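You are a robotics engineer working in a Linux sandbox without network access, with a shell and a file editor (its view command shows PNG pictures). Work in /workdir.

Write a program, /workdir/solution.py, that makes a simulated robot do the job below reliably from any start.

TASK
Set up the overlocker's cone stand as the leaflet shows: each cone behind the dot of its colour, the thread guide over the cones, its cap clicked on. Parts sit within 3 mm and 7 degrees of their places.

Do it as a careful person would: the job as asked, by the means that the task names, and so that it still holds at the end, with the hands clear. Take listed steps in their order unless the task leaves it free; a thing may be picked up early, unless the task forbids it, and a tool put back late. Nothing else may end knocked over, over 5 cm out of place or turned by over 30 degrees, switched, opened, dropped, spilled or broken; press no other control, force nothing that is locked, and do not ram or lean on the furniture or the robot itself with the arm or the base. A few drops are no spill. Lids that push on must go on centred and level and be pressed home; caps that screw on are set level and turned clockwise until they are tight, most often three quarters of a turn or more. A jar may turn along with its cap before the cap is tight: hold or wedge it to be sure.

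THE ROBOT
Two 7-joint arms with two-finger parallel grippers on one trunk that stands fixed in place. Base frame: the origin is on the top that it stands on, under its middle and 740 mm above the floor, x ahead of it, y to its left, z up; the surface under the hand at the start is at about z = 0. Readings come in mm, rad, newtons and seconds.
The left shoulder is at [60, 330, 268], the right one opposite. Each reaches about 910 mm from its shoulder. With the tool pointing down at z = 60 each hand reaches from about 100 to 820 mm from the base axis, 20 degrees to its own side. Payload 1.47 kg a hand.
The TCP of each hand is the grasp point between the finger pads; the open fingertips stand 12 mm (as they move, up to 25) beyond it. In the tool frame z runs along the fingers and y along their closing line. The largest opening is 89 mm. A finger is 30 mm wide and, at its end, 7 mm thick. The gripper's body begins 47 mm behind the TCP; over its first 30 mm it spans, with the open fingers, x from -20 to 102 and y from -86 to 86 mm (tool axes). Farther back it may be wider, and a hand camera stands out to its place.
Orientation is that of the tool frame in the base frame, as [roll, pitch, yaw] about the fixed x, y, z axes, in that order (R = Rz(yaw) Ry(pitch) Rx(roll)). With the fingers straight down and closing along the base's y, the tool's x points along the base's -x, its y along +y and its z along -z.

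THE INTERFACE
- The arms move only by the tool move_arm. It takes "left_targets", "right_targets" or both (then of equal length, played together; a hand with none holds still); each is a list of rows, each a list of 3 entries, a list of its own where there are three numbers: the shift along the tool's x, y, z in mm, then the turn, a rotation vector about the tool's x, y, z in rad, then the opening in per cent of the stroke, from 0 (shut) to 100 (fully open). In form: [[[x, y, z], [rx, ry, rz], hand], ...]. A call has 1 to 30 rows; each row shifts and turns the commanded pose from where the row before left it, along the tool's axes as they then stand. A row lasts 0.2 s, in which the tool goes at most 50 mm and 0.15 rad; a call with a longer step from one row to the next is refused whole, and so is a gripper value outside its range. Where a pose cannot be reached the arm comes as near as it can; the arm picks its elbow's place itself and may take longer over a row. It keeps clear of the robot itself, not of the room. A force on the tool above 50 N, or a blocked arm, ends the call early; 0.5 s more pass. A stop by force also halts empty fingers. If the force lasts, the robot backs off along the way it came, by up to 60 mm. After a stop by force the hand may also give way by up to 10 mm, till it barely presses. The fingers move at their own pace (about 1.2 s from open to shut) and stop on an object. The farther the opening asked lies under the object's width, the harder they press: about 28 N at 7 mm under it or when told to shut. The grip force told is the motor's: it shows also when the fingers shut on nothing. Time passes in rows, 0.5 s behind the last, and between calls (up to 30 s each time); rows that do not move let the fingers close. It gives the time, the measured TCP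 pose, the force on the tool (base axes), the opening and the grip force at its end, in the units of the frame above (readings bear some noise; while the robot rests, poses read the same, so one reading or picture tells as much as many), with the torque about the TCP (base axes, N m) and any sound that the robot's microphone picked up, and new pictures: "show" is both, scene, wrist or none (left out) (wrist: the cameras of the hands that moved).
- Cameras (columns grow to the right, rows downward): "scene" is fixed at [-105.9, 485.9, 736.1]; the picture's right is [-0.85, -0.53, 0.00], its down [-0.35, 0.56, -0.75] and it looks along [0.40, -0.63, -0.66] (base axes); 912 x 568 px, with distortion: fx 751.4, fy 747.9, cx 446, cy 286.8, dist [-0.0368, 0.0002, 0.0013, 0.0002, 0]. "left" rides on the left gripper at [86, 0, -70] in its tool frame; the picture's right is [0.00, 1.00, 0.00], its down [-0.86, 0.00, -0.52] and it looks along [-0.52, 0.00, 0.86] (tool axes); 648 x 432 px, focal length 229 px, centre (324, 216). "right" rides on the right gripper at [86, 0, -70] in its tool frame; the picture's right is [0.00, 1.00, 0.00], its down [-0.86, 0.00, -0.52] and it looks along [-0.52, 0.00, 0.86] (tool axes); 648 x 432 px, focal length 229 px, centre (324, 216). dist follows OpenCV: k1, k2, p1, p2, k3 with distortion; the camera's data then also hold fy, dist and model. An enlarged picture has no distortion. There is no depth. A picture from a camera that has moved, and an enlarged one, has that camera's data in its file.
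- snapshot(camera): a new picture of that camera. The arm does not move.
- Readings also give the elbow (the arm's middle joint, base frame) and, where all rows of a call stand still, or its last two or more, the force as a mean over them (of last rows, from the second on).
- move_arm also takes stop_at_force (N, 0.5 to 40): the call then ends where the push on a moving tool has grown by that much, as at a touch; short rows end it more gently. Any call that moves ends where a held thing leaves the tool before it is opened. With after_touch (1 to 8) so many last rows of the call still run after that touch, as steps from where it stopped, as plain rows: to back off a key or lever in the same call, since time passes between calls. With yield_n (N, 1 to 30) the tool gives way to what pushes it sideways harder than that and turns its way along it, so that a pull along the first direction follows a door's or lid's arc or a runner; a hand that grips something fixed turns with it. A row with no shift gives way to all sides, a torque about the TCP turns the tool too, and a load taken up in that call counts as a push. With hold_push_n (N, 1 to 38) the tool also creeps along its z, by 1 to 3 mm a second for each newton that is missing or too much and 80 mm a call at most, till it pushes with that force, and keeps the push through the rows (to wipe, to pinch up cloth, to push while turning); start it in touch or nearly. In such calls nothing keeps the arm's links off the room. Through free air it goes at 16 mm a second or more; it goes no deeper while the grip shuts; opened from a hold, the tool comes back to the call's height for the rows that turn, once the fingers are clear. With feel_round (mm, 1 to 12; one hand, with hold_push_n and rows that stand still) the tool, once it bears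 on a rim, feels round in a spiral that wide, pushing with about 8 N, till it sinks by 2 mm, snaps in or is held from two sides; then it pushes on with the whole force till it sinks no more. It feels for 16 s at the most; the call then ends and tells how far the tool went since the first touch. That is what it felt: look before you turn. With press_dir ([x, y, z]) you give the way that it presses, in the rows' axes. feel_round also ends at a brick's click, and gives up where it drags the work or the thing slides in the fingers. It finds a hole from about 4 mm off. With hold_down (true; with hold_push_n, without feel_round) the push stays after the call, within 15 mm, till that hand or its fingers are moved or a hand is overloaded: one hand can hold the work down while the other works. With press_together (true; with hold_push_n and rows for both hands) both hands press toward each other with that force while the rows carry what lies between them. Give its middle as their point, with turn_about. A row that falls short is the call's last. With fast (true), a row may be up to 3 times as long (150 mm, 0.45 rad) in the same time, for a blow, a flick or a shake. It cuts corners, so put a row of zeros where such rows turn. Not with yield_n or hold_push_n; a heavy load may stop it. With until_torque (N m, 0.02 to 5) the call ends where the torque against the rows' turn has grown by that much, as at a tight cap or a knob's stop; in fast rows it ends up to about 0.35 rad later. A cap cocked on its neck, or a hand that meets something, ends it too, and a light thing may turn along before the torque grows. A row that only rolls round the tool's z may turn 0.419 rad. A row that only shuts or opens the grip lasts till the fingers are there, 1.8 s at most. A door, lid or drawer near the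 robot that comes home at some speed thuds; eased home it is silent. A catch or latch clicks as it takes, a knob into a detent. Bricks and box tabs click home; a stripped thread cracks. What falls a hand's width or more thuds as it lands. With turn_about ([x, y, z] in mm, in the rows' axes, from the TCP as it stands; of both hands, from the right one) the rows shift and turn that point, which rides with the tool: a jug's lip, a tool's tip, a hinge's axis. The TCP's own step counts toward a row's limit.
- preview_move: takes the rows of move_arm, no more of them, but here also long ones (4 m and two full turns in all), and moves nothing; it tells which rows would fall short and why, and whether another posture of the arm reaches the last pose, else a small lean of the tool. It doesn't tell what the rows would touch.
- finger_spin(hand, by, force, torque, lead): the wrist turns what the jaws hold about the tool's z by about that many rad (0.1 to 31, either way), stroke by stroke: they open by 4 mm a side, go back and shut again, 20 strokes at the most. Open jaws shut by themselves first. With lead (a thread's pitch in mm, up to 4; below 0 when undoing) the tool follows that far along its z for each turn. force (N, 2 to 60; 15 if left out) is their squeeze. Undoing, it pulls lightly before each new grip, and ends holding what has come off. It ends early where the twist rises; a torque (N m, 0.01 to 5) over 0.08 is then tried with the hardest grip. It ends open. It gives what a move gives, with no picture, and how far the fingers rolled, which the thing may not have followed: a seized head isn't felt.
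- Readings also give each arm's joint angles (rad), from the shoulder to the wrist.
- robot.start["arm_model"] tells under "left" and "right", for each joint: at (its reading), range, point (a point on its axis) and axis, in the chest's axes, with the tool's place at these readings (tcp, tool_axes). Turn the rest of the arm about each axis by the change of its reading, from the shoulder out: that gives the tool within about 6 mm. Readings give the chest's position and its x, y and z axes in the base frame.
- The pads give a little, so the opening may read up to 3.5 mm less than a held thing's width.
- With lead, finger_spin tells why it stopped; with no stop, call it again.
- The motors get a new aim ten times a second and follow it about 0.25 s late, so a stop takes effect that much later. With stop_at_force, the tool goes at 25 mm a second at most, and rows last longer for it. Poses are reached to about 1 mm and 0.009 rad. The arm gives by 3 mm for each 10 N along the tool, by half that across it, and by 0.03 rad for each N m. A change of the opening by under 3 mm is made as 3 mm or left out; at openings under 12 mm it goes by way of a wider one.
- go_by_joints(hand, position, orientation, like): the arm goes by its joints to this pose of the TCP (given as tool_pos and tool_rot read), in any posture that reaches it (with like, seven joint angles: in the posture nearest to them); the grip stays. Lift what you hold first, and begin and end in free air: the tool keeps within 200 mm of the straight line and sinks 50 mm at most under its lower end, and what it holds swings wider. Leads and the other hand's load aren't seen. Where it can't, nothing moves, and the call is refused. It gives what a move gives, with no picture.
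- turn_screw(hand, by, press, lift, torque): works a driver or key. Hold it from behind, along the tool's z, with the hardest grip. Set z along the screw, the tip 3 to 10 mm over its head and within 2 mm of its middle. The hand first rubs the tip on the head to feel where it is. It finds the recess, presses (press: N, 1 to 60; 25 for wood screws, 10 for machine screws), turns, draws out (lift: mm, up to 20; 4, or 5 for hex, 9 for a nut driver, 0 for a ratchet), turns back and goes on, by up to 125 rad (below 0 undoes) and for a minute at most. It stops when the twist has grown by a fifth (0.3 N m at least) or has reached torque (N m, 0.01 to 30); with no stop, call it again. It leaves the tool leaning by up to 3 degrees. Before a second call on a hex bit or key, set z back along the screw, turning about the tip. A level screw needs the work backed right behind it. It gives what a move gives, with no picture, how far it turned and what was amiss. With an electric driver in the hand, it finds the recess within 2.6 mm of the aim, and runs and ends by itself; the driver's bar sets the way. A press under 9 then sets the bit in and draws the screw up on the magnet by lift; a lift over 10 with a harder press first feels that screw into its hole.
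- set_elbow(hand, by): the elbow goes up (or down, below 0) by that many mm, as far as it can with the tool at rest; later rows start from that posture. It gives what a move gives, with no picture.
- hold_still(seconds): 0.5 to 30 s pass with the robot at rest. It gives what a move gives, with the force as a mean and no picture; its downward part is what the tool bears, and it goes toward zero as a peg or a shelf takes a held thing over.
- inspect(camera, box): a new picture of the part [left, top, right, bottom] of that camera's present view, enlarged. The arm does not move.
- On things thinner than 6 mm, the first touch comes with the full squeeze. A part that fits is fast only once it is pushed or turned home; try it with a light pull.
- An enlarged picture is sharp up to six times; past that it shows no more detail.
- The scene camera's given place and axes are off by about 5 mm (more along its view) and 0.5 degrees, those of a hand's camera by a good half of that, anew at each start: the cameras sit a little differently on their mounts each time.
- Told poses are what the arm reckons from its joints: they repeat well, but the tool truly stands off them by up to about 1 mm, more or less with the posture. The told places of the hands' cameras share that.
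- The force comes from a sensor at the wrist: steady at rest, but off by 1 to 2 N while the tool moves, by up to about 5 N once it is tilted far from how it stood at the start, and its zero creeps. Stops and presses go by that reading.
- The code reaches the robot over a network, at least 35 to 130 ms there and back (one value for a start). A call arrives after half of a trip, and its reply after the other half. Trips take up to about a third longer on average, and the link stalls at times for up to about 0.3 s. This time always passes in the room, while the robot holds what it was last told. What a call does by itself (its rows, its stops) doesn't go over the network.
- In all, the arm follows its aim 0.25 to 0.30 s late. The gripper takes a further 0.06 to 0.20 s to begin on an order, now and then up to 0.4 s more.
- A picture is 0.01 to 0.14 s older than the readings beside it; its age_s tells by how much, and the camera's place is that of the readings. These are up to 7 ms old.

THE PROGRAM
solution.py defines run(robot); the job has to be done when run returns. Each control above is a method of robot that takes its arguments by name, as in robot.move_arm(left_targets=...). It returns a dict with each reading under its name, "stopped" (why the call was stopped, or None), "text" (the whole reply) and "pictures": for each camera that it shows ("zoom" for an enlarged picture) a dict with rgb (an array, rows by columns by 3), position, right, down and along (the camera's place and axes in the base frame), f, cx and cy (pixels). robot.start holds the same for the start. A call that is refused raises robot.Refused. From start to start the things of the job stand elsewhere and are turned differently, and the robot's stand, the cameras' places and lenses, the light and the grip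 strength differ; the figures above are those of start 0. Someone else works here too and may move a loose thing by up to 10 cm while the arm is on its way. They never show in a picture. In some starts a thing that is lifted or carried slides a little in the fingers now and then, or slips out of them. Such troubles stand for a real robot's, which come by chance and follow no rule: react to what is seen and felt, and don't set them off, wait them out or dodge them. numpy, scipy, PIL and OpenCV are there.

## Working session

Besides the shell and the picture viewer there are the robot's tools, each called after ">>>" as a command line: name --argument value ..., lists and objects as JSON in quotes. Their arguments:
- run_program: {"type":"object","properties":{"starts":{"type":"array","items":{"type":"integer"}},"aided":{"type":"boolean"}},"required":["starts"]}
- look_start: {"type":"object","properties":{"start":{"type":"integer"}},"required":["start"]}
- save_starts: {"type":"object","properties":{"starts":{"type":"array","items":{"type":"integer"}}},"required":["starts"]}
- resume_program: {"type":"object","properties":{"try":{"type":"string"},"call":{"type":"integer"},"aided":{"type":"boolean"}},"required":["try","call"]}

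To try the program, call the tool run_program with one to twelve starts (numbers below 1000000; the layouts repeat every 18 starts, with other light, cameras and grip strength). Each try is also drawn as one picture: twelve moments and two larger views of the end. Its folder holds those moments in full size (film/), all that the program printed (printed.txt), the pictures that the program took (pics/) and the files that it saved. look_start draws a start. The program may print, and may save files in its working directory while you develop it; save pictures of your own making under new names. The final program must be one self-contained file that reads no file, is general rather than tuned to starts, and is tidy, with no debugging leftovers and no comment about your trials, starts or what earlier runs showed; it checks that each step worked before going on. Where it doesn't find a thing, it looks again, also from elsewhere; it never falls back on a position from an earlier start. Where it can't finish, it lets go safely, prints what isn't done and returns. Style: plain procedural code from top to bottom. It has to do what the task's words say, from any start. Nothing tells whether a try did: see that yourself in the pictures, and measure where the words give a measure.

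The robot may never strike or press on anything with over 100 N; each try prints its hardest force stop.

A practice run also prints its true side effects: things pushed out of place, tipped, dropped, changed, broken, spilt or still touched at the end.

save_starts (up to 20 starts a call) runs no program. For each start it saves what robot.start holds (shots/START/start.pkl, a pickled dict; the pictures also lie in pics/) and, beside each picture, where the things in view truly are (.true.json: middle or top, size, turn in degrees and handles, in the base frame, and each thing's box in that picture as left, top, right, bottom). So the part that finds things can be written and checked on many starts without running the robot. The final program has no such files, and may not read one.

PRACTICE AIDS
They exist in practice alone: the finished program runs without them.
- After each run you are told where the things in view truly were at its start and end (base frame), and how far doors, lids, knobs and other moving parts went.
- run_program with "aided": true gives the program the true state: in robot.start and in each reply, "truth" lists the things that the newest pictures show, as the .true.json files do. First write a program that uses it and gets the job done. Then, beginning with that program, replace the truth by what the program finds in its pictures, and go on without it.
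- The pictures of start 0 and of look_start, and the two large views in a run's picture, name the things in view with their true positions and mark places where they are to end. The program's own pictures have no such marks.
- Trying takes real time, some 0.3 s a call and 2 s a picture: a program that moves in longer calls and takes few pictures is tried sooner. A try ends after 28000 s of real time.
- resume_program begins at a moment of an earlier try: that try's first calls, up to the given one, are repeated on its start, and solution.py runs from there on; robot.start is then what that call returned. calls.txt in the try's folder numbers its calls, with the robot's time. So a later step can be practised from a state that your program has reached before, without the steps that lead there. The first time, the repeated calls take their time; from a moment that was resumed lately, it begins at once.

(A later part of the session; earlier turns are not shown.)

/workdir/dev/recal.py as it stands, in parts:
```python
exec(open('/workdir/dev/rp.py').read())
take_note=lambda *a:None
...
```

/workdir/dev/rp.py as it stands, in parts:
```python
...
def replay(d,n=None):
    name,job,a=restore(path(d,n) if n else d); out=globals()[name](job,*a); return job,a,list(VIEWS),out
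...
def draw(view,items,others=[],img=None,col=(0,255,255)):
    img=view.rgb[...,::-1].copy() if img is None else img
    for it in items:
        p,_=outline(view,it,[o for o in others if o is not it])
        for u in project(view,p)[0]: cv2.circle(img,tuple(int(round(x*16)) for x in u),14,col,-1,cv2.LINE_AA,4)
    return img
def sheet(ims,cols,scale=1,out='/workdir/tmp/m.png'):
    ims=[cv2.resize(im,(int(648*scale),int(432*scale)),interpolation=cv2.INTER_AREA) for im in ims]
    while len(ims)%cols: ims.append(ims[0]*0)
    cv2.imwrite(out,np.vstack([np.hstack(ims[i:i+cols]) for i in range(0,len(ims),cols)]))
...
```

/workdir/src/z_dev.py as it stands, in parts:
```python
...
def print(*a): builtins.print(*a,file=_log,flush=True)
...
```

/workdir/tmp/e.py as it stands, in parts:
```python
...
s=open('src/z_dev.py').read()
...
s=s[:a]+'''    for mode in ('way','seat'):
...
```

```bash
cd /workdir && cat > dev/inj.sh <<'E'
#!/bin/bash
# inj.sh DIR : the log from each mishap to the next part
grep -v '^   #' /workdir/runs/$1/log.txt | awk '/^==/{if(bad)printf "%s",buf; buf=""; bad=0} {buf=buf $0 "\n"} /^[a-z ]+ [1-4]: |INJECTED|FAILED|survey|DRAG/{bad=1} END{if(bad)printf "%s",buf}' | grep -v 'measure_seat\|measure_grip\|look_again \[[0-9]*s\] $\|REFUSED\|preview\|^ *File\|\^\^\|^ dragged' | sed 's/ d \[[^]]*\] r \[[^]]*\]//; s/toollean/tl/; s/flip False //; s/flip True/FL/; s/  */ /g; s/measure_//; s/ real.*//' | cut -c1-${2:-170} | uniq -c | sed 's/^ *1 //' | head -${3:-45}
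E
chmod +x dev/inj.sh; for s in 150 152 153; do echo "######## $s"; dev/inj.sh 033_start$s 160 42; done
```

```text
######## 150
== holder 3
 take holder(350,-330,28) s0.69 right cost 9 put tl 0.00 pitch -0.00 
 v043 loose [0s] holder(350,-329,28) s0.70 True ERR [ 0.2 0.1 -0.3] tilt 0/0
holder 4: the fingers met something on the way down
 v044 look_around [1s] -holder(350,-329,28) s0.70 +holder(322,-276,28) s0.62 TRUE (377, -218, 28)/0 (322, -277, 28)/0 (441, -209, 28)/0 (424, -303, 28)/0
 take holder(424,-303,28) s0.69 right cost 5 put tl 0.01 pitch -0.00 
 v046 loose [0s] holder(424,-303,28) s0.72 True ERR [ 0.3 -0.1 -0.3] tilt 0/0
 v049 sits [0s] holder(257,115,60) s0.69 True ERR [ 0.4 0.3 -0.2] tilt 0/0 TRUE [257, 115, 60]
== holder 1
 take holder(441,-209,28) s0.54 right cost 6 put tl 0.01 pitch -0.00 
 v056 loose [0s] holder(441,-209,28) s0.72 True ERR [ 0.5 -0.2 -0.2] tilt 0/0
INJECTED DROP ('holder', 2) seat [275.7 -34.9 251.8]
holder 2: it slipped out of the fingers
 v057 look_around [2s] +holder(328,-99,27) L1.70 s0.68 TRUE (377, -218, 28)/0 (328, -99, 28)/97
 take holder(328,-99,27) L1.70 s0.68 right cost 154 stop [ 217.9 -214. 29.5] L1.7 tl 0.21 pitch -1.11 ENDS
 v059 loose [0s] holder(328,-99,27) L1.69 s0.80 True ERR [ 0.3 0.2 -0.8] tilt 97/97
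 take holder(231,-227,27) L1.69 s0.45 right cost 80 stop [ 399.6 -357.7 8.6] L0.0 tl 0.64 pitch 1.05 
 v062 loose [0s] holder(236,-223,27) L1.69 s0.71 True ERR [-0.4 -0.2 -1. ] tilt 97/97
 take holder(400,-358,28) s0.45 right cost 5 put tl 0.00 pitch -0.00 
 v065 loose [0s] holder(400,-357,28) s0.72 True ERR [ 0.4 -0. -0.3] tilt 0/0
 v068 sits [0s] holder(259,-38,59) s0.64 True ERR [ 0.6 -0.7 -0.7] tilt 1/0 TRUE [258, -37, 60]
== cone 1
 take cone/b(436,333,60) s0.55 left cost 4 put tl 0.01 pitch -0.00 
 v084 loose [0s] cone/b(437,333,60) s0.77 True ERR [ 0.6 -0.2 -0.3] tilt 0/0
INJECTED DROP ('cone', 1) way [383.7 122.3 332.8]
cone 2: it slipped out of the fingers
 v085 look_around [6s] TRUE (407, 168, 148)/8
 v086 survey [9s] TRUE (407, 168, 148)/8
 v087 survey [13s] -cone/y(422,245,60) s0.57 +cone/y(423,245,60) s0.47 TRUE (407, 168, 148)/8
 v088 survey [3s] TRUE (407, 168, 148)/8
 v089 survey [7s] TRUE (407, 168, 148)/8
FAILED cone 1
== thick mast 0
 take thick mast(407,164,77) s0.60 left cost 3 put tl 0.00 pitch -0.00 
 v109 loose [0s] thick mast(421,167,77) s0.16 False
thick mast 1: it is not where it was seen
 v110 look_around [15s] -cone/b(414,94,44) L1.77 s0.42
 v111 survey [15s] +thick mast(539,-106,10) L1.58 s0.41
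 v112 survey [18s] +thick mast(288,17,83) L1.32 s0.38
 v113 survey [24s] +thick mast(539,-4,10) L1.58 s0.37
 v114 survey [23s] +thick mast(535,-103,10) L1.58 s0.45
FAILED thick mast 0
######## 152
== holder 1
 take holder(331,-415,28) s0.73 right cost 21 FL put tl 0.00 pitch -0.00 
 v053 loose [0s] holder(332,-415,28) s0.70 True ERR [ 0.3 -0.5 -0.2] tilt 0/0
INJECTED DROP ('holder', 2) way [ 265.1 -244.9 271. ]
holder 2: it slipped out of the fingers
 v054 look_around [8s] TRUE (342, -308, 28)/97 (417, -378, 28)/0
 take holder(417,-379,28) s0.71 right cost 31 FL put tl 0.00 pitch -0.00 
 v055 look_again [4s] +holder(345,-307,30) L2.04 s0.48
 v056 loose [0s] holder(418,-379,28) s0.70 True ERR [ 0.6 -0.6 -0.1] tilt 0/0
 v059 sits [0s] holder(257,-238,59) s0.71 True ERR [-0.1 0.1 -1.1] tilt 0/0 TRUE [257, -238, 60]
== holder 0
 DRAG holder(345,-307,30) L2.04 s0.48
 v060 loose [1s] holder(343,-308,27) L1.69 s0.77 True ERR [ 0.8 -0.1 -0.7] tilt 97/97
 v061 loose [9s] holder(331,-243,32) L2.68 s0.54 True ERR [4.3 0.1 3.5] tilt 154/97
 take holder(331,-243,32) L2.68 s0.54 right cost 163 stop [ 351.5 -475.2 29.6] L1.7 tl 0.09 pitch -2.59 
 v062 look_again [7s] -guide(387,-200,26) s0.64 +guide(407,-193,21) L0.30 s0.52
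 v063 loose [2s] holder(328,-243,27) L1.70 s0.78 True ERR [ 0.7 -0.4 -0.7] tilt 97/97
 take holder(328,-243,27) L1.70 s0.78 right cost 163 stop [ 263.9 -410.2 29.6] L1.7 tl 0.21 pitch -1.11 ENDS
 v065 loose [0s] holder(328,-243,27) L1.69 s0.82 True ERR [ 0.7 0.2 -0.7] tilt 97/97
 take holder(264,-429,27) L1.69 s0.45 right cost 79 stop [ 331.1 -494.4 8.7] L0.0 tl 0.64 pitch 1.05 
 v068 loose [0s] holder(263,-429,27) L1.69 s0.74 True ERR [-0. -0.6 -0.9] tilt 97/97
 take holder(331,-494,28) s0.45 right cost 18 FL put tl 0.00 pitch -0.00 
 v071 loose [0s] holder(331,-495,28) s0.73 True ERR [ 0.2 -1.2 -0.2] tilt 0/0
 v074 sits [0s] holder(258,-313,59) s0.66 True ERR [ 0.5 -0.3 -1. ] tilt 1/0 TRUE [257, -313, 60]
== cone 2
 take cone/g(322,145,60) s0.62 right cost 3 put tl 0.00 pitch -0.00 
 v090 loose [0s] cone/g(322,145,60) s0.76 True ERR [-0.3 -0.4 -0.2] tilt 0/0
cone 3: the fingers did not close on it as they should
 v091 look_around [3s] -cone/g(322,145,60) s0.76 +cone/g(299,12,34) L1.67 s0.47 TRUE (298, 7, 34)/96
 take cone/g(299,12,34) L1.67 s0.47 right cost 151 stop [332.1 41.4 39. ] L1.7 tl 0.18 pitch -1.85 
 v093 loose [0s] cone/g(299,11,34) L1.68 s0.58 True ERR [ 0.7 -0.5 -0.2] tilt 96/96
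 take cone/g(332,92,34) L1.67 s0.45 left cost 86 stop [332.2 124.7 8.7] L0.0 tl 0.62 pitch 1.05 
 v096 loose [0s] cone/g(334,89,34) L1.67 s0.61 True ERR [-0.1 -1.7 -0.7] tilt 96/96
 take cone/g(332,125,60) s0.45 left cost 4 put tl 0.00 pitch -0.00 
 v099 loose [0s] cone/g(332,124,60) s0.64 True ERR [-0.4 -1.4 -0.2] tilt 0/0
 v106 sits [0s] cone/g(256,-165,91) s0.83 True ERR [-0.6 -0.5 -1.4] tilt 0/0 TRUE [257, -164, 97]
== cone 3
 take cone/y(426,68,60) s0.58 left cost 3 put tl 0.01 pitch -0.00 
 v108 loose [0s] cone/y(426,67,60) s0.76 True ERR [-0.1 -0.9 -0.2] tilt 0/0
cone 4: it slipped out of the fingers
 v109 look_around [15s] +cone/y(432,64,60) s0.61 TRUE (432, 66, 65)/0
 take cone/y(432,64,60) s0.61 left cost 4 put tl 0.00 pitch -0.00 
######## 153
== holder 1
 take holder(331,-415,28) s0.61 right cost 21 FL put tl 0.00 pitch -0.00 
 v053 loose [0s] holder(332,-415,28) s0.62 True ERR [-0.4 -0.4 -0.2] tilt 0/0
INJECTED DROP ('holder', 2) seat [ 250.9 -228.8 251.4]
holder 2: it slipped out of the fingers
 v054 look_around [1s] TRUE (39, -56, 19)/0 (403, -375, 28)/0
 take holder(402,-375,28) s0.54 right cost 76 stop [ 297.4 -429.9 8.8] L0.0 tl 0.30 pitch -0.30 
 v056 loose [0s] holder(403,-375,28) s0.65 True ERR [ 0.5 -0.2 -0.2] tilt 0/0
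 take holder(297,-430,28) s0.45 right cost 13 FL put tl 0.00 pitch -0.00 
 v059 loose [0s] holder(297,-431,28) s0.68 True ERR [-0. 0.1 -0.1] tilt 0/0
 v062 sits [0s] holder(257,-239,59) s0.66 True ERR [-0.1 -0.8 -0.6] tilt 0/0 TRUE [257, -238, 60]
== holder 0
 v063 survey [2s] TRUE (39, -56, 19)/0
 v064 survey [2s] TRUE (39, -56, 19)/0
 v065 survey [2s] TRUE (39, -56, 19)/0
 v066 survey [2s] TRUE (39, -56, 19)/0
FAILED holder 0
== cone 3
 take cone/y(422,43,60) s0.55 right cost 4 put tl 0.01 pitch -0.00 
 v086 loose [0s] cone/y(422,46,60) s0.78 True ERR [ 0.1 0.8 -0.1] tilt 0/0
INJECTED DROP ('cone', 2) way [428.1 45.8 332.5]
cone 4: it slipped out of the fingers
 v087 look_around [7s] +cone/y(415,39,60) s0.61 TRUE (415, 39, 65)/0
 take cone/y(415,39,60) s0.61 right cost 6 put tl 0.00 pitch -0.00 
 v089 loose [0s] cone/y(415,39,60) s0.76 True ERR [ 0.1 0.1 -0.1] tilt 0/0
 v094 sits [0s] cone/y(257,-83,92) s0.66 True ERR [0.4 2.4 0.2] tilt 1/0 TRUE [257, -86, 97]
== thin mast 0
 take thin mast(356,-353,52) s0.37 right cost 18 put tl 0.01 pitch -0.00 
 v103 loose [0s] thin mast(358,-355,52) s0.68 True
INJECTED DROP ('thin mast', 0) seat [ 310.5 -199.7 338.7]
thin mast 1: it slipped out of the fingers
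 v104 look_around [6s] +thin mast(316,-413,16) L1.52 s0.90
 take thin mast(316,-413,16) L1.52 s0.90 right cost 36 put tl 0.47 pitch -1.05 
 v106 loose [0s] thin mast(318,-412,16) L1.52 s0.97 True
 v111 sits [0s] thin mast(309,-200,198) s0.62 True
== cap 0
 take cap(405,-577,19) s0.39 right cost 15 put tl 0.00 pitch -0.00 
 v118 loose [1s] cap(405,-578,19) s0.68 True
 v119 loose [1s] cap(405,-578,19) s0.69 True
cap 1: the fingers did not close on it as they should
 v120 look_around [21s] -cap(405,-578,19) s0.69 +cap(426,-521,19) s0.46
 take cap(426,-521,19) s0.46 right cost 3 put tl 0.00 pitch -0.00 
```

```bash
cd /workdir && dev/inj.sh 033_start152 160 90 | tail -n +47; echo "#### 153"; dev/inj.sh 033_start153 160 90 | tail -n +43; for s in 154 157; do echo "######## $s"; dev/inj.sh 033_start$s 150 60 | grep -v 'loose.*True'; done
```

```text
 take cone/y(366,163,34) L1.65 s0.66 left cost 87 stop [332.1 92.1 8.7] L0.0 tl 0.62 pitch 1.05 
 v114 loose [0s] cone/y(365,164,34) L1.66 s0.68 True ERR [-1.6 -1.3 -0.3] tilt 95/96
 take cone/y(332,92,60) s0.45 left cost 3 put tl 0.00 pitch -0.00 
 v117 loose [0s] cone/y(333,94,60) s0.81 True ERR [-1.1 -1.2 -0.2] tilt 0/0
 v124 sits [0s] cone/y(257,-87,91) s0.80 True ERR [ 0.1 -0.9 -1.2] tilt 0/0 TRUE [257, -86, 97]
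== thick mast 0
 take thick mast(406,-36,76) s0.57 right cost 9 put tl 0.00 pitch -0.00 
 v126 loose [0s] thick mast(407,-35,76) s0.73 True
INJECTED DROP ('thick mast', 0) way [ 364.4 -115.8 395.2]
thick mast 1: it slipped out of the fingers
 v127 look_around [8s] +thick mast(343,-10,17) L1.56 s0.70
 take thick mast(343,-10,17) L1.56 s0.70 right cost 32 put tl 0.76 pitch -0.80 
 v129 loose [0s] thick mast(349,-18,17) L1.56 s0.88 True
      2 thick mast 1: it does not go into its seat
 v154 sits [0s] thick mast(307,-200,84) s0.77 True
== guide 0
 take guide(407,-193,21) L0.30 s0.52 left cost 26 put tl 0.30 pitch 0.00 
 v163 loose [5s] guide(435,-150,20) L0.46 s0.78 True
 take guide(435,-150,20) L0.46 s0.78 right cost 15 put tl 0.46 pitch 0.00 
 v165 loose [6s] guide(439,-130,17) L0.38 s0.60 True
 take guide(439,-130,17) L0.38 s0.60 right cost 10 put tl 0.38 pitch -0.00 
 v167 loose [12s] guide(443,-128,17) L0.52 s0.54 True
guide 1: the fingers did not close on it as they should
 v168 look_around [1s] 
 take guide(443,-128,17) L0.52 s0.54 right cost 11 put tl 0.52 pitch 0.00 
 v170 loose [11s] guide(411,-191,21) L0.30 s0.56 True
 take guide(411,-191,21) L0.30 s0.56 right cost 21 put tl 0.30 pitch -0.00 
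 v172 loose [12s] guide(437,-151,31) L0.38 s0.66 True
 v173 survey [30s] +guide(403,-198,15) L0.16 s0.54
 v174 survey [28s] +guide(406,-192,17) L0.61 s0.47
 v175 survey [18s] +guide(406,-191,15) s0.38
 v176 survey [23s] +guide(401,-192,25) L0.25 s0.35
 take guide(401,-192,25) L0.25 s0.35 right cost 50 FL put tl 0.25 pitch 0.00 
 v178 loose [2s] guide(372,-257,19) L0.48 s0.80 True
 take guide(372,-257,19) L0.48 s0.80 right cost 27 put tl 0.48 pitch -0.00 
 v180 loose [5s] guide(368,-258,17) L0.53 s0.54 True
FAILED guide 0
#### 153
 v122 loose [1s] cap(426,-521,19) s0.64 True
 v123 loose [2s] cap(427,-520,19) s0.57 True
INJECTED DROP ('cap', 0) way [ 368.3 -276.3 358.6]
cap 1: it slipped out of the fingers
 v124 look_around [38s] +cap(359,-267,19) s0.45
 take cap(359,-267,19) s0.45 right cost 25 FL put tl 0.00 pitch -0.00 
 v125 look_again [14s] +cap(284,-129,44) L1.68 s0.43
 v126 loose [1s] cap(358,-267,19) s0.66 True
 v127 loose [1s] cap(359,-268,19) s0.66 True
 v130 sits [0s] cap(299,-200,268) s0.75 True
The cone stand is set up.
######## 154
== holder 0
 take holder(485,-596,25) L0.32 s0.72 right cost 76 stop [ 365.9 -494.3 8.7] L0.0 tl 0.03 pitch 0.30 
 take holder(366,-494,28) s0.45 right cost 18 FL put tl 0.00 pitch -0.00 
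INJECTED DROP ('holder', 3) way [ 335.1 -431.6 271.6]
holder 1: it slipped out of the fingers
 v062 look_around [1s] +holder(353,-448,28) s0.74 TRUE (352, -447, 28)/0
 take holder(353,-448,28) s0.74 right cost 18 FL put tl 0.00 pitch -0.00 
 v067 sits [0s] holder(258,-315,60) s0.66 True ERR [-0.1 -0.7 -0.4] tilt 1/0 TRUE [258, -314, 60]
== cone 1
 take cone/b(408,120,60) s0.66 right cost 12 put tl 0.00 pitch -0.00 
INJECTED DROP ('cone', 1) way [ 329.7 -154.1 332.7]
cone 2: it slipped out of the fingers
 v079 look_around [4s] +cone/b(323,-140,60) s0.75 TRUE (323, -140, 65)/0
 take cone/b(323,-140,60) s0.75 right cost 5 put tl 0.00 pitch -0.00 
 v086 sits [0s] cone/b(259,-238,91) s0.79 True ERR [ 0.9 -0.8 -0.6] tilt 0/0 TRUE [258, -237, 97]
== thin mast 0
 take thin mast(357,-354,53) s0.48 right cost 2 put tl 0.00 pitch -0.00 
INJECTED DROP ('thin mast', 0) way [ 299.3 -197.2 358.5]
thin mast 1: it slipped out of the fingers
 v110 look_around [5s] +thin mast(288,-190,43) L1.44 s0.40
 v111 survey [7s] +thin mast(284,-181,98) L2.78 s0.89
 DRAG thin mast(284,-181,98) L2.78 s0.89
 v112 survey [5s] +thin mast(292,-120,47) L1.76 s0.43
 v113 survey [4s] +thin mast(509,-384,11) L1.62 s0.40
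 v114 survey [6s] +thin mast(291,-94,42) L1.63 s0.35
FAILED thin mast 0
######## 157
== holder 0
 take holder(419,-376,28) s0.67 right cost 19 FL put tl 0.00 pitch -0.00 
INJECTED DROP ('holder', 3) way [ 299. -338.4 270.8]
holder 1: it slipped out of the fingers
 v062 look_around [1s] +holder(443,-359,27) L1.70 s0.59 TRUE (443, -359, 28)/97
 take holder(443,-359,27) L1.70 s0.59 right cost 144 stop [ 311. -415.5 29.5] L1.7 tl 0.15 pitch 1.85 
 take holder(298,-429,27) L1.69 s0.45 right cost 80 stop [ 331.3 -494. 8.6] L0.0 tl 0.64 pitch 1.05 
 take holder(331,-494,28) s0.45 right cost 18 FL put tl 0.00 pitch -0.00 
 v073 sits [0s] holder(257,-316,61) s0.65 True ERR [-0.4 -1.2 0.9] tilt 0/0 TRUE [257, -315, 60]
== cone 3
 take cone/y(405,38,60) s0.59 right cost 4 put tl 0.01 pitch -0.00 
INJECTED DROP ('cone', 3) way [312.1 -32.9 331.8]
cone 4: it slipped out of the fingers
 v099 look_around [8s] +cone/y(343,-10,60) s0.66 TRUE (343, -9, 65)/0
 take cone/y(343,-10,60) s0.66 right cost 5 put tl 0.00 pitch -0.00 
 v106 sits [0s] cone/y(257,-87,91) s0.79 True ERR [-0.1 -1.2 -0.8] tilt 0/0 TRUE [257, -86, 97]
== thick mast 0
 take thick mast(407,-36,76) s0.61 right cost 3 put tl 0.00 pitch -0.00 
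INJECTED DROP ('thick mast', 0) way [ 277.3 -239.6 395.2]
thick mast 1: it slipped out of the fingers
 v109 look_around [5s] +thick mast(206,-197,35) L1.84 s0.62 TRUE (191, -194, 33)/107
 take thick mast(206,-197,35) L1.84 s0.62 right cost 83 FL stop [ 345.8 -413.3 15.5] L1.6 tl 0.27 pitch 1.57 
 take thick mast(187,-194,39) L1.57 s0.60 right cost 90 FL stop [ 345.7 -445.9 15.5] L1.6 tl 0.28 pitch -1.85 
 DRAG thick mast(190,-194,40) L1.57 s0.48
 take thick mast(195,-195,60) L2.15 s0.62 right cost 81 FL stop [ 345.8 -413.3 15.5] L1.6 tl 0.58 pitch -1.57 
 take thick mast(156,-190,28) L1.76 s0.58 right cost 73 FL stop [ 345.8 -413.3 15.5] L1.6 tl 0.09 pitch 1.85 
 take thick mast(182,-184,85) L2.05 s0.53 right cost 79 FL stop [433.4 59.9 15.5] L1.6 tl 0.48 pitch 1.57 
 v120 loose [0s] thick mast(199,-183,83) L2.51 s0.15 False
thick mast 1: it is not where it was seen
 v121 look_around [4s] +thick mast(208,-194,55) L2.08 s0.71 TRUE (191, -194, 33)/107
 take thick mast(208,-194,55) L2.08 s0.71 right cost 132 FL stop [433.4 59.9 15.5] L1.6 tl 0.78 pitch -1.30 
thick mast 1: the fingers did not close on it as they should
 v124 look_around [0s] 
 take thick mast(214,-186,105) L2.31 s0.64 right cost 80 stop [413.5 11.8 15.5] L1.6 tl 0.03 pitch -2.34 
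 take thick mast(202,-196,35) L1.85 s0.73 right cost 162 FL stop [ 345.8 -413.3 15.5] L1.6 tl 0.28 pitch 1.57 
 take thick mast(188,-194,39) L1.56 s0.49 right cost 131 FL stop [ 345.7 -445.9 15.5] L1.6 tl 0.29 pitch -1.85 
 v130 loose [2s] thick mast(198,-192,33) L1.21 s0.38 False
thick mast 1: it is not where it was seen
 v131 look_around [5s] TRUE (191, -194, 33)/107
 v132 survey [7s] +thick mast(196,-192,44) L1.95 s0.73 TRUE (191, -194, 33)/107
 take thick mast(196,-192,44) L1.95 s0.73 right cost 174 FL stop [433.4 59.9 15.5] L1.6 tl 0.65 pitch -1.30 
 take thick mast(211,-189,86) L2.39 s0.63 right cost 77 FL stop [ 379.4 -445.9 15.5] L1.6 tl 0.30 pitch 2.09 
 take thick mast(198,-186,102) L2.27 s0.78 right cost 154 FL stop [ 379.4 -445.9 15.5] L1.6 tl 0.17 pitch -2.10 
```

```bash
cd /workdir && for s in 156; do echo "######## $s"; dev/inj.sh 033_start$s 170 70; done; echo '### 155';  dev/inj.sh 033_start155 150 200 | sed -n '/== thin mast/,$p' | head -30
```

```text
######## 156
== felt 0
 DRAG felt(60,-431,27) L1.57 s0.59
 DRAG felt(35,-439,21) L0.76 s0.34
 DRAG felt(60,-431,27) L1.57 s0.59
 v037 survey [8s] +felt(37,-429,5) s0.52 TRUE (36, -429, 5)/0
 take felt(37,-429,5) s0.52 right cost 98 FL stop [ 230.8 -526.6 8.7] L0.0 tl 0.80 pitch 0.80 
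 v039 loose [0s] felt(37,-428,5) s0.65 True ERR [0.7 0.7 0.3] tilt 1/0
 take felt(231,-527,14) s0.45 right cost 6 FL put tl 0.00 pitch -0.00 
 v042 loose [1s] felt(231,-527,14) s0.59 True ERR [ 0.3 -0.1 -0.1] tilt 0/0
felt 1: it slipped out of the fingers
 v043 look_around [9s] +felt(232,-527,14) s0.53 TRUE (232, -527, 14)/0
 take felt(232,-527,14) s0.53 right cost 11 FL put tl 0.00 pitch -0.00 
 v045 loose [0s] felt(231,-527,14) s0.64 True ERR [-0.9 0. -0.1] tilt 0/0
 v048 sits [0s] felt(258,-313,34) s0.73 True ERR [ 0.9 -0.4 -2.3] tilt 0/0 TRUE [257, -313, 36]
== holder 1
 take holder(319,-409,28) s0.66 right cost 14 FL put tl 0.00 pitch -0.00 
 v060 loose [0s] holder(319,-411,28) s0.71 True ERR [-0.1 -0.7 -0.2] tilt 0/0
INJECTED DROP ('holder', 2) seat [ 257.9 -241. 251.1]
holder 2: it slipped out of the fingers
 v061 look_around [7s] TRUE (267, -243, 122)/34 (441, -426, 28)/0
 take holder(440,-426,28) s0.60 right cost 19 FL put tl 0.00 pitch -0.00 
 v063 loose [0s] holder(441,-427,28) s0.71 True ERR [ 0.4 -0.8 -0.2] tilt 0/0
      2 holder 2: it does not go into its seat
 v074 sits [0s] holder(259,-241,58) L0.06 s0.19 False ERR [ -6.2 -10.4 8.3] tilt 4/0 TRUE [265, -231, 50]
holder 2: it does not sit in its place
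 v075 look_around [8s] +holder(223,-271,48) s0.38 TRUE (225, -266, 60)/0 (265, -231, 50)/0
 take holder(223,-271,48) s0.38 right cost 43 FL put tl 0.01 pitch -0.00 
 v076 look_again [0s] +holder(263,-236,58) L0.07 s0.37
 v077 loose [0s] holder(226,-266,58) s0.62 True ERR [ 0.6 -0.4 -1.8] tilt 0/0
holder 2: the fingers met something on the way down
 v078 look_around [1s] TRUE (226, -266, 60)/0 (265, -231, 50)/0
 take holder(226,-266,58) s0.62 right cost 44 FL put tl 0.01 pitch -0.00 
 v080 loose [0s] holder(226,-266,58) s0.62 True ERR [ 0.4 -0.3 -1.8] tilt 0/0
holder 2: the fingers met something on the way down
 v081 look_around [1s] TRUE (226, -266, 60)/0 (265, -231, 50)/0
 take holder(263,-236,58) L0.07 s0.37 left cost 48 put tl 0.07 pitch -0.00 
 v083 loose [3s] holder(272,-229,62) L0.17 s0.37 False ERR [ 7.5 1.9 11.6] tilt 10/0
holder 2: it is not where it was seen
 v084 look_around [1s] TRUE (226, -266, 60)/0 (265, -231, 50)/0
 take holder(226,-266,58) s0.62 right cost 27 FL put tl 0.00 pitch -0.00 
 v085 look_again [0s] +holder(266,-233,58) L0.07 s0.36
 v086 loose [0s] holder(227,-266,58) s0.63 True ERR [ 0.5 0. -1.7] tilt 0/0
 take holder(266,-233,58) L0.07 s0.36 left cost 63 put tl 0.07 pitch -0.00 
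 v088 loose [3s] holder(266,-231,58) L1.69 s0.39 False ERR [ 0.7 -0.5 8. ] tilt 97/0
holder 2: it is not where it was seen
 v089 look_around [1s] TRUE (226, -266, 60)/0 (265, -231, 50)/0
 take holder(227,-266,58) s0.63 right cost 29 FL put tl 0.01 pitch -0.00 
 v091 loose [1s] holder(226,-266,58) s0.59 True ERR [ 0.4 0.1 -1.8] tilt 0/0
holder 2: the fingers met something on the way down
 v092 look_around [1s] TRUE (226, -266, 60)/0 (265, -231, 50)/0
CRASH fit_part
 try: ok=_fit(job,kind,slot)
 if not advance(job, slot):
 if job.now['time']-_TP[0]>LIMIT: raise RuntimeError('DEV TIME LIMIT')
RuntimeError: DEV TIME LIMIT

FAILED holder 1
== holder 0
 take holder(226,-266,58) s0.59 right cost 15 FL put tl 0.01 pitch -0.00 
 v094 loose [0s] holder(227,-266,58) s0.63 True ERR [ 0.5 -0.1 -1.8] tilt 0/0
holder 1: the fingers met something on the way down
 v095 look_around [1s] TRUE (226, -266, 60)/0 (265, -231, 50)/0
 take holder(227,-266,58) s0.63 right cost 16 FL put tl 0.00 pitch -0.00 
 v097 loose [0s] holder(227,-266,58) s0.64 True ERR [ 0.7 0.1 -1.8] tilt 0/0
holder 1: the fingers met something on the way down
 v098 look_around [1s] TRUE (226, -266, 60)/0 (265, -231, 50)/0
 take holder(227,-266,58) s0.64 right cost 18 FL put tl 0.00 pitch -0.00 
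 v100 loose [0s] holder(226,-266,58) s0.63 True ERR [ 0.4 -0.3 -1.7] tilt 0/0
holder 1: the fingers met something on the way down
 v101 look_around [1s] TRUE (226, -266, 60)/0 (265, -230, 50)/0
### 155
== thin mast 0
 take thin mast(355,-56,52) s0.40 left cost 13 put tl 0.01 pitch -0.00 
 v105 loose [0s] thin mast(357,-56,52) s0.70 True
INJECTED DROP ('thin mast', 0) way [323.3 59.4 358.2]
thin mast 1: it slipped out of the fingers
 v106 look_around [5s] +thin mast(353,69,16) L1.53 s0.98
 DRAG thin mast(353,69,16) L1.53 s0.98
 v107 loose [1s] thin mast(353,70,16) L1.53 s0.99 True
 v108 loose [1s] thin mast(348,82,16) L1.53 s0.99 True
 DRAG thin mast(348,82,16) L1.53 s0.99
 v109 loose [1s] thin mast(348,83,16) L1.53 s0.88 True
 v110 loose [1s] thin mast(344,38,16) L1.52 s0.88 True
 DRAG thin mast(344,38,16) L1.52 s0.88
 v111 loose [1s] thin mast(344,37,16) L1.52 s0.98 True
 v112 loose [2s] thin mast(339,47,16) L1.53 s0.98 True
 DRAG thin mast(339,47,16) L1.53 s0.98
 v113 survey [8s] +thin mast(353,74,19) L1.61 s0.97
 DRAG thin mast(353,74,19) L1.61 s0.97
 v114 loose [1s] thin mast(341,47,20) L1.62 s0.98 True
 DRAG thin mast(341,47,20) L1.62 s0.98
 v115 loose [1s] thin mast(338,46,16) L1.54 s0.97 True
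 v116 loose [2s] thin mast(330,67,16) L1.53 s0.69 True
 DRAG thin mast(330,67,16) L1.53 s0.69
 v117 survey [7s] +thin mast(330,67,16) L1.52 s0.47
 DRAG thin mast(330,67,16) L1.52 s0.47
 v118 survey [9s] +thin mast(331,68,16) L1.52 s0.75
 DRAG thin mast(331,68,16) L1.52 s0.75
 v119 survey [7s] +thin mast(330,66,16) L1.52 s0.55
 DRAG thin mast(330,66,16) L1.52 s0.55
FAILED thin mast 0
```

```bash
cd /workdir && export OMP_NUM_THREADS=1 OPENBLAS_NUM_THREADS=1 && python3 - <<'E'
import glob,re,collections,numpy as np
S=collections.defaultdict(list); T=collections.Counter()
for f in glob.glob('/workdir/runs/02[2-9]*/log.txt')+glob.glob('/workdir/runs/03*/log.txt'):
    for l in open(f):
        m=re.search(r'(v\d+) sits \[\d+s\] ([a-z ]+)(/\w)?\(.*? s(\d\.\d+).* (True|False)(.*)',l)
        if m:
            S[m[2]].append(float(m[4]))
            t=re.search(r'tilt (\d+)/(\d+)',l)
            if t and m[2]=='pin': T[t[2]]+=1
            if m[5]=='False' or (m[2]=='pin' and t and int(t[2])>=2): print(f.split('/')[-2],l.strip()[:170])
for k,v in S.items(): print(k,len(v),np.percentile(v,[0,1,3,10,50,100]).round(2))
print(T)
E
python3 - <<'E'
exec(open('/workdir/dev/rp.py').read())
ims=[]
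for d,n in (('033_start155',11),('033_start151',16),('033_start151',11)):
    job,a,V,out=replay(d,n); ims+=[V[0].rgb[...,::-1].copy(),draw(V[0],[a[1]])]
sheet(ims[::2]+ims[1::2],3,.8)
E
```

```text
029_start103 v041 sits [0s] felt(256,-238,35) s0.32 d [-0.7 -0.1 -0. ] r [ 0.4 -0.5  0. ] False ERR [ -0.4   0.6 -10.7] tilt 0/13 TRUE [256, -239, 46]
029_start103 v074 sits [0s] felt(258,-162,35) s0.29 d [-0.2 -0.2  0. ] r [ 0.5 -0.4  0. ] False ERR [  0.7   0.1 -13.7] tilt 0/14 TRUE [257, -162, 49]
025_start66 v128 sits [0s] cap(309,-202,270) s0.30 d [ 2.5 -1.8 -0. ] r [1.1 0.4 0. ] False
025_start73 v110 sits [0s] thin mast(258,-200,197) s0.20 d [ 1.2  0.1 -0. ] r [-0.  -0.1 -0. ] False
033_start155 v011 sits [0s] pin(259,64,63) s0.50 d [ 2.3  2.8 -0. ] r [-1.2  0.8  0. ] False ERR [ 0.   0.2 -0.5] tilt 1/3 TRUE [259, 64, 63]
033_start155 v025 sits [0s] pin(259,59,62) s0.34 d [ 2.1 -1.1 -0. ] r [ 0.2 -0.3  0. ] False ERR [ 0.2 -2.7 27.4] tilt 0/90 TRUE [259, 62, 35]
033_start151 v016 sits [0s] pin(255,-159,63) s0.49 d [-2.2  2.6 -0. ] r [-0.8 -0.8  0. ] False ERR [-1.   2.1 -0.4] tilt 0/3 TRUE [256, -161, 63]
030_start120 v097 sits [0s] felt(258,-242,35) s0.12 d [ 1.6 -0.1 -0. ] r [ 0.   0.1 -0. ] False
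030_start120 v110 sits [0s] felt(259,-240,35) s0.23 d [3.  2.5 0. ] r [-0.1 -0.1 -0. ] False
033_start156 v021 sits [0s] pin(258,-82,64) s0.69 d [-0.3  2.6 -0.1] r [-2.2 -1.6 -0. ] True ERR [0.7 2.8 0.5] tilt 1/2 TRUE [257, -85, 63]
033_start156 v074 sits [0s] holder(259,-241,58) L0.06 s0.19 d [-1.4 -2.3  0. ] r [-0.1 -0.7 -0. ] False ERR [ -6.2 -10.4   8.3] tilt 4/0 TRUE [265, -231, 50]
031_start141 v024 sits [0s] pin(257,-187,63) s0.10 d [ 0.1  0.5 -0. ] r [-0.2  0.3 -0. ] False ERR [-54.2   4.4  33.8] tilt 0/71 TRUE [311, -191, 29]
032_start143 v016 sits [0s] pin(257,-159,62) s0.67 d [ 0.3  1.9 -0. ] r [-0.5 -1.5 -0. ] True ERR [-0.4  1.6 -0.7] tilt 1/2 TRUE [257, -161, 63]
031_start128 v019 sits [0s] pin(256,-164,63) s0.74 d [0.3 0.7 0. ] r [ 0.1 -0.7 -0. ] True ERR [-0.5  0.1 -0.4] tilt 0/180 TRUE [257, -164, 63]
032_start148 v021 sits [0s] pin(258,-83,63) s0.70 d [ 0.2  2.5 -0. ] r [-0.7 -0.2 -0. ] True ERR [1.2 1.9 0.4] tilt 0/2 TRUE [257, -85, 63]
031_start132 v009 sits [0s] pin(257,-114,63) s0.66 d [-0.1 -0.6  0. ] r [-0.2 -0.2  0. ] True ERR [-0.1 -0.1  0. ] tilt 0/180 TRUE [257, -114, 63]
pin 252 [0.1  0.5  0.59 0.63 0.69 0.76]
felt 224 [0.12 0.3  0.6  0.66 0.7  0.76]
holder 148 [0.19 0.61 0.63 0.65 0.68 0.75]
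cone 120 [0.59 0.64 0.66 0.72 0.8  0.84]
thick mast 35 [0.67 0.68 0.69 0.7  0.74 0.81]
thin mast 31 [0.2  0.33 0.58 0.65 0.71 0.75]
guide 28 [0.47 0.47 0.48 0.57 0.71 0.77]
cap 22 [0.3  0.36 0.49 0.63 0.7  0.81]
Counter({'0': 145, '2': 3, '3': 2, '1': 2, '180': 2, '90': 1, '71': 1})
```

View /workdir/tmp/m.png

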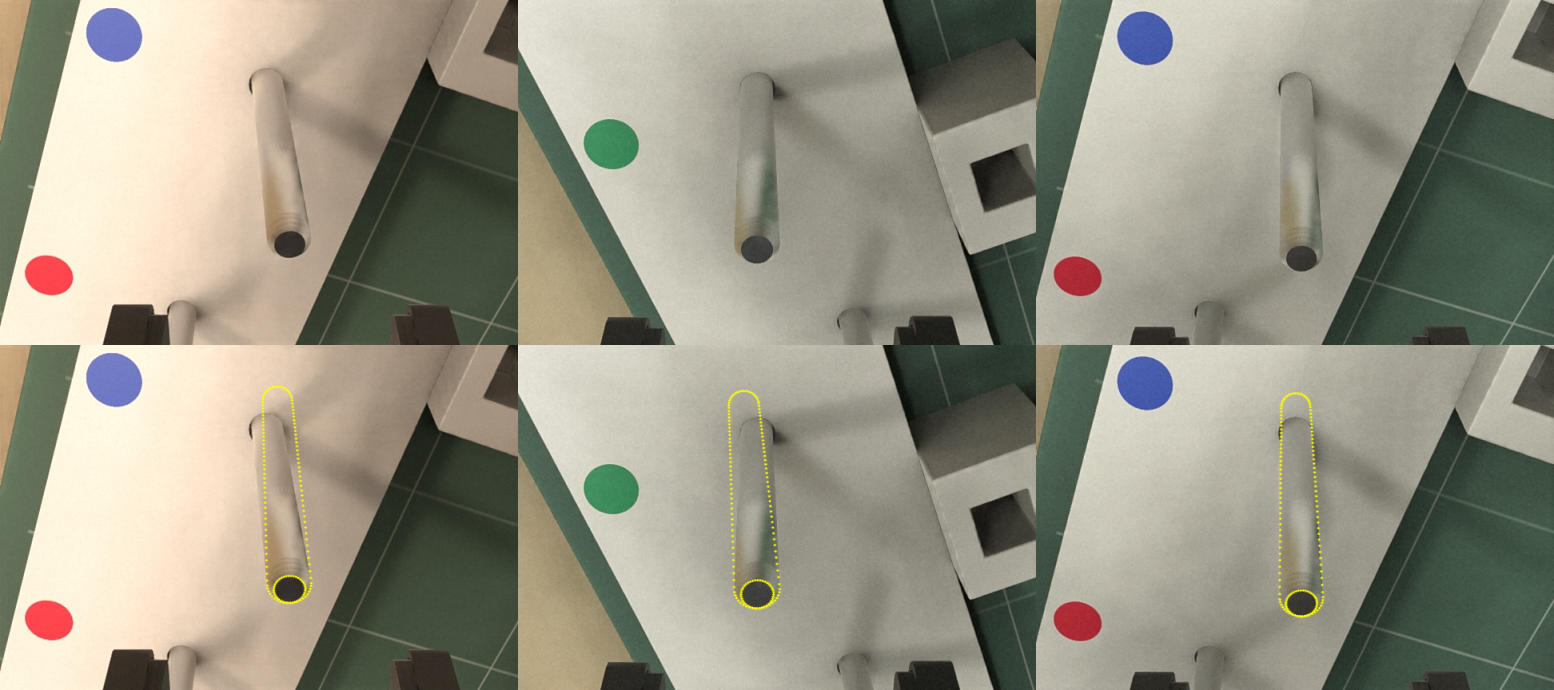

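```bash
cd /workdir && sed -n '/v019 measure_loose/,$p' runs/033_start151/log.txt | cut -c1-175 | grep -v ' J \|REFUSED' | head -48; echo ...; sed -n '/v034 measure_loose/,$p' runs/033_start151/log.txt | grep -B14 -m2 'its stand' | cut -c1-150 | grep -v ' J \|REFUSED' | head -16
```

```text
  v019 measure_loose [0s] pin(232,173,58) s0.72 d [-0.9  1.3  0. ] r [0.3 0.1 0.1] True ERR [ 0.1 -0.5 -1.1] tilt 0/0
   #161 248s r m [232.8 172.5 144.4] F [ 0.4 -0.4 -0.5] w 29.7 0.0    
   #162 251s r m [232.8 172.6  88.5] F [ 0.4 -0.5 -0.6] w 29.7 0.1 [6]   
   #163 252s r m [232.9 172.5  88.4] F [ 0.4 -0.5 -0.7] w 7.9 28.0    
   #165 256s r m [232.8 172.4 116.7] F [ 0.7 -0.4 -0.9] w 7.9 27.9 [12]   
   #167 258s r m [233.2 172.8 308.6] F [ 0.7 -0.5 -1.3] w 7.9 27.9    
   #169 262s r m [ 258.2 -160.9  142.3] F [0.3 2.2 0.4] w 7.9 27.7    
  v020 measure_grip [0s] d [-0.8 -0.1  5.5] r [0.1 2.6 0. ] s0.52 ERR [ 0.1 -0.9 -2. ] tilt 2/4
  v021 measure_seat [0s] d [ 0.1 -0.6 -0. ] r [-0.  0. -0.] s['0.71']
   #172 263s r m [ 264.8 -154.1  137.7] F [-4.9 -1.6 44.9] w 7.9 27.5    
   #173 264s r m [ 265.6 -153.4  137.7] F [ 0.7 -0.3  1.4] w 7.9 27.9 [5]  stopped in row 3 (right hand): the force on the tool passed its limit at 52 N (the reading {'stops s
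   #174 282s r m [ 266.8 -153.9  137.7] F [ 0.4 -0.4  6. ] w 7.9 28.0 [9, 4]   {'the right tool went since the first touch': [0.6, -0.7, 0.1], 'stops so far': '1, the hardest 
   #175 282s r m [ 266.2 -155.2  166.8] F [ 1.  -0.2 -1. ] w 7.9 27.8    {'stops so far': '1, the hardest at 52 N'}
   #176 283s r m [ 258.6 -160.   137.9] F [1.9 2.9 0.7] w 7.9 28.2    {'stops so far': '1, the hardest at 52 N'}
  v022 measure_grip [0s] d [-0.1 -0.1  0.6] r [-0.1  3.4 -0. ] s0.71 ERR [-0.3  0.1 -1.8] tilt 2/2
  v023 measure_seat [0s] d [-0.  -0.1  0. ] r [-0.  0. -0.] s['0.73']
   #179 285s r m [ 263.8 -154.2  137.1] F [ 0.3 -0.5  0. ] w 7.9 28.0   stopped in row 1 (right hand): the force on the tool passed its limit at 51 N (the reading {'stops so f
pin 3: the hand met something on its way
   #181 286s r m [ 263.7 -154.7  302.6] F [ 0.9 -0.6 -0.7] w 7.9 27.8    {'stops so far': '2, the hardest at 52 N'}
   #183 289s r m [ 259.7 -159.6  137.6] F [2.9 2.2 2.3] w 7.9 27.5    {'stops so far': '2, the hardest at 52 N'}
  v024 measure_grip [0s] d [ 0.7 -0.1 -0.7] r [-0.1 -0.1 -0. ] s0.69 ERR [-0.4  0.4 -1.9] tilt 1/1
  v025 measure_seat [0s] d [-0.1 -0.  -0. ] r [ 0.   0.  -0.1] s['0.69']
   #186 290s r m [ 265.1 -155.1  137.2] F [ 0.7  0.1 47.4] w 7.9 28.1    {'stops so far': '2, the hardest at 52 N'}
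   #187 291s r m [ 265.6 -155.1  137.3] F [ 0.2 -0.3  1.8] w 7.9 28.1 [5]  stopped in row 2 (right hand): the force on the tool passed its limit at 53 N (the reading {'stops s
   #188 308s r m [ 267.4 -153.7  137.5] F [0.6 0.1 9.5] w 7.9 27.7 [9, 4]   {'the right tool went since the first touch': [0.9, 1.3, 0.0], 'stops so far': '3, the hardest at 5
   #189 309s r m [ 265.8 -155.1  166.3] F [ 0.5 -0.6 -0.9] w 7.9 27.5    {'stops so far': '3, the hardest at 53 N'}
   #190 310s r m [ 260.5 -161.9  138.4] F [4.7 1.3 1. ] w 7.9 28.1    {'stops so far': '3, the hardest at 53 N'}
  v026 measure_grip [0s] d [ 0.5  0.3 -0.5] r [-0.1 -0.2 -0. ] s0.75 ERR [-0.2  0.6 -2.6] tilt 1/1
  v027 measure_seat [0s] d [ 0.1 -0.5 -0. ] r [-0. -0. -0.] s['0.69']
   #193 311s r m [ 264.8 -156.3  137.3] F [ 0.7 -1.9 46.3] w 7.9 28.0    {'stops so far': '3, the hardest at 53 N'}
   #194 312s r m [ 265.3 -156.1  137.7] F [ 0.5 -0.3  2.5] w 7.9 27.8 [5]  stopped in row 2 (right hand): the force on the tool passed its limit at 52 N (the reading {'stops s
   #195 329s r m [ 266.4 -155.2  137.4] F [0.2 0.3 7.4] w 7.9 27.7 [9, 4]   {'the right tool went since the first touch': [0.1, 0.7, 0.0], 'stops so far': '4, the hardest at 5
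   #196 330s r m [ 265.2 -156.4  167.2] F [ 0.7  0.1 -0.6] w 7.9 28.0    {'stops so far': '4, the hardest at 53 N'}
pin 3: it does not go into its seat
   #198 331s r m [ 264.3 -157.1  304.5] F [ 0.5  0.  -1. ] w 7.9 28.0    {'stops so far': '4, the hardest at 53 N'}
   #200 338s r m [ 259.6 -162.2  138. ] F [2.8 0.3 0.9] w 7.9 27.9    {'stops so far': '4, the hardest at 53 N'}
  v028 measure_grip [0s] d [0. 0. 0.] r [ 0.  0. -0.] s0.28 ERR [  1.   -0.2 -18. ] tilt 0/1
  v029 measure_seat [0s] d [-0.7  0.8 -0. ] r [-0. -0.  0.] s['0.70']
   #203 339s r m [ 264.5 -157.   137.7] F [-0.2 -3.6 46.2] w 7.9 27.5    {'stops so far': '4, the hardest at 53 N'}
   #204 340s r m [ 265.1 -156.6  136.2] F [ 0.7  0.1 -1.3] w 7.9 28.0 [5]  stopped in row 3 (right hand): the force on the tool passed its limit at 55 N (the reading {'stops s
   #205 358s r m [ 267.5 -153.7  130.4] F [0.3 0.1 7.6] w 7.9 28.1 [9, 4]   {'the right tool went since the first touch': [0.7, 1.0, 0.0], 'stops so far': '5, the hardest at 5
   #206 359s r m [ 265.7 -155.1  158.7] F [ 0.4  0.  -1.5] w 7.9 27.8    {'stops so far': '5, the hardest at 55 N'}
   #207 360s r m [ 258.7 -161.3  139.1] F [2.9 2.1 0.6] w 7.9 27.7    {'stops so far': '5, the hardest at 55 N'}
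  v030 measure_grip [0s] d [ 1.6  0.2 11.5] r [-0.1  1.  -0. ] s0.45 ERR [ 1.3 -2.2 -6.5] tilt 1/1
  v031 measure_seat [0s] d [-0.   0.1 -0.1] r [-0.  -0.   0.1] s['0.73']
   #210 361s r m [ 267.  -153.2  136.3] F [ 0.3  0.2 -1.5] w 7.9 27.9   stopped in row 1 (right hand): the force on the tool passed its limit at 70 N (the reading {'stops so f
pin 3: the hand met something on its way
   #212 363s r m [ 266.7 -154.1  293.7] F [ 0.1 -0.3 -0.9] w 7.9 27.8    {'stops so far': '6, the hardest at 70 N'}
...
  v045 measure_grip [0s] d [-0.8  0.4  3.1] r [-0.2 -0.9  0. ] s0.53 ERR [ 7.9 -3.1  1.3] tilt 0/2
  v046 measure_seat [0s] d [-0.   0.3 -0. ] r [-0. -0.  0.] s['0.81']
   #279 507s r m [ 256.  -161.2  109.5] F [ 0.   0.1 -1.2] w 7.9 27.5    {'stops so far': '6, the hardest at 70 N'}
   #280 509s r m [ 256.2 -160.9  104.5] F [ 0.2 -0.5 -0.3] w 7.9 27.6 [5]  stopped in row 5 (right hand): touch; the  {'stops so far': '6, the hardest
   #281 526s r m [ 256.4 -160.5  102.2] F [ 0.  -2.8  6.7] w 7.9 27.5 [9, 4]   {'the right tool went since the first touch': [0.0, 0.3, -2.4], 'stops 
   #282 527s r m [ 255.7 -161.2  131.6] F [ 0.1  0.1 -1.3] w 7.9 27.5    {'stops so far': '6, the hardest at 70 N'}
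pin 3: it does not go into its seat
   #284 528s r m [ 255.2 -160.3  300.1] F [ 0.5  0.  -1.7] w 7.9 28.1    {'stops so far': '6, the hardest at 70 N'}
   #286 533s r m [229.9 170.  129.8] F [ 0.4 -0.2 -1.5] w 7.9 28.5    {'stops so far': '6, the hardest at 70 N'}
  v047 measure_grip [0s] d [ 1.6 -0.1  1.8] r [-0.1 -3.7 -0. ] s0.55 ERR [2.7 6.4 0.8] tilt 2/1
   #288 534s r m [230.9 172.  103.3] F [ 0.7  0.3 -1.7] w 7.9 28.3    {'stops so far': '6, the hardest at 70 N'}
   #289 536s r m [231.4 171.9 101.8] F [ 0.7 -0.6 -0.3] w 7.9 28.1 [5]  stopped in row 4 (right hand): touch; the  {'stops so far': '6, the hardest at
   #290 553s r m [231.  172.8 100. ] F [ 1.8 -2.6  7.5] w 7.9 27.8 [9, 4]   {'the right tool went since the first touch': [-0.3, 0.3, -1.9], 'stops so
pin 3: it does not go into its stand
   #292 554s r m [228.8 170.2 292.1] F [ 0.2 -0.5 -1.7] w 7.9 27.4    {'stops so far': '6, the hardest at 70 N'}
   #294 555s r m [229.2 170.8 300.3] F [ 0.4  0.  -1.8] w 7.9 28.5    {'stops so far': '6, the hardest at 70 N'}
```

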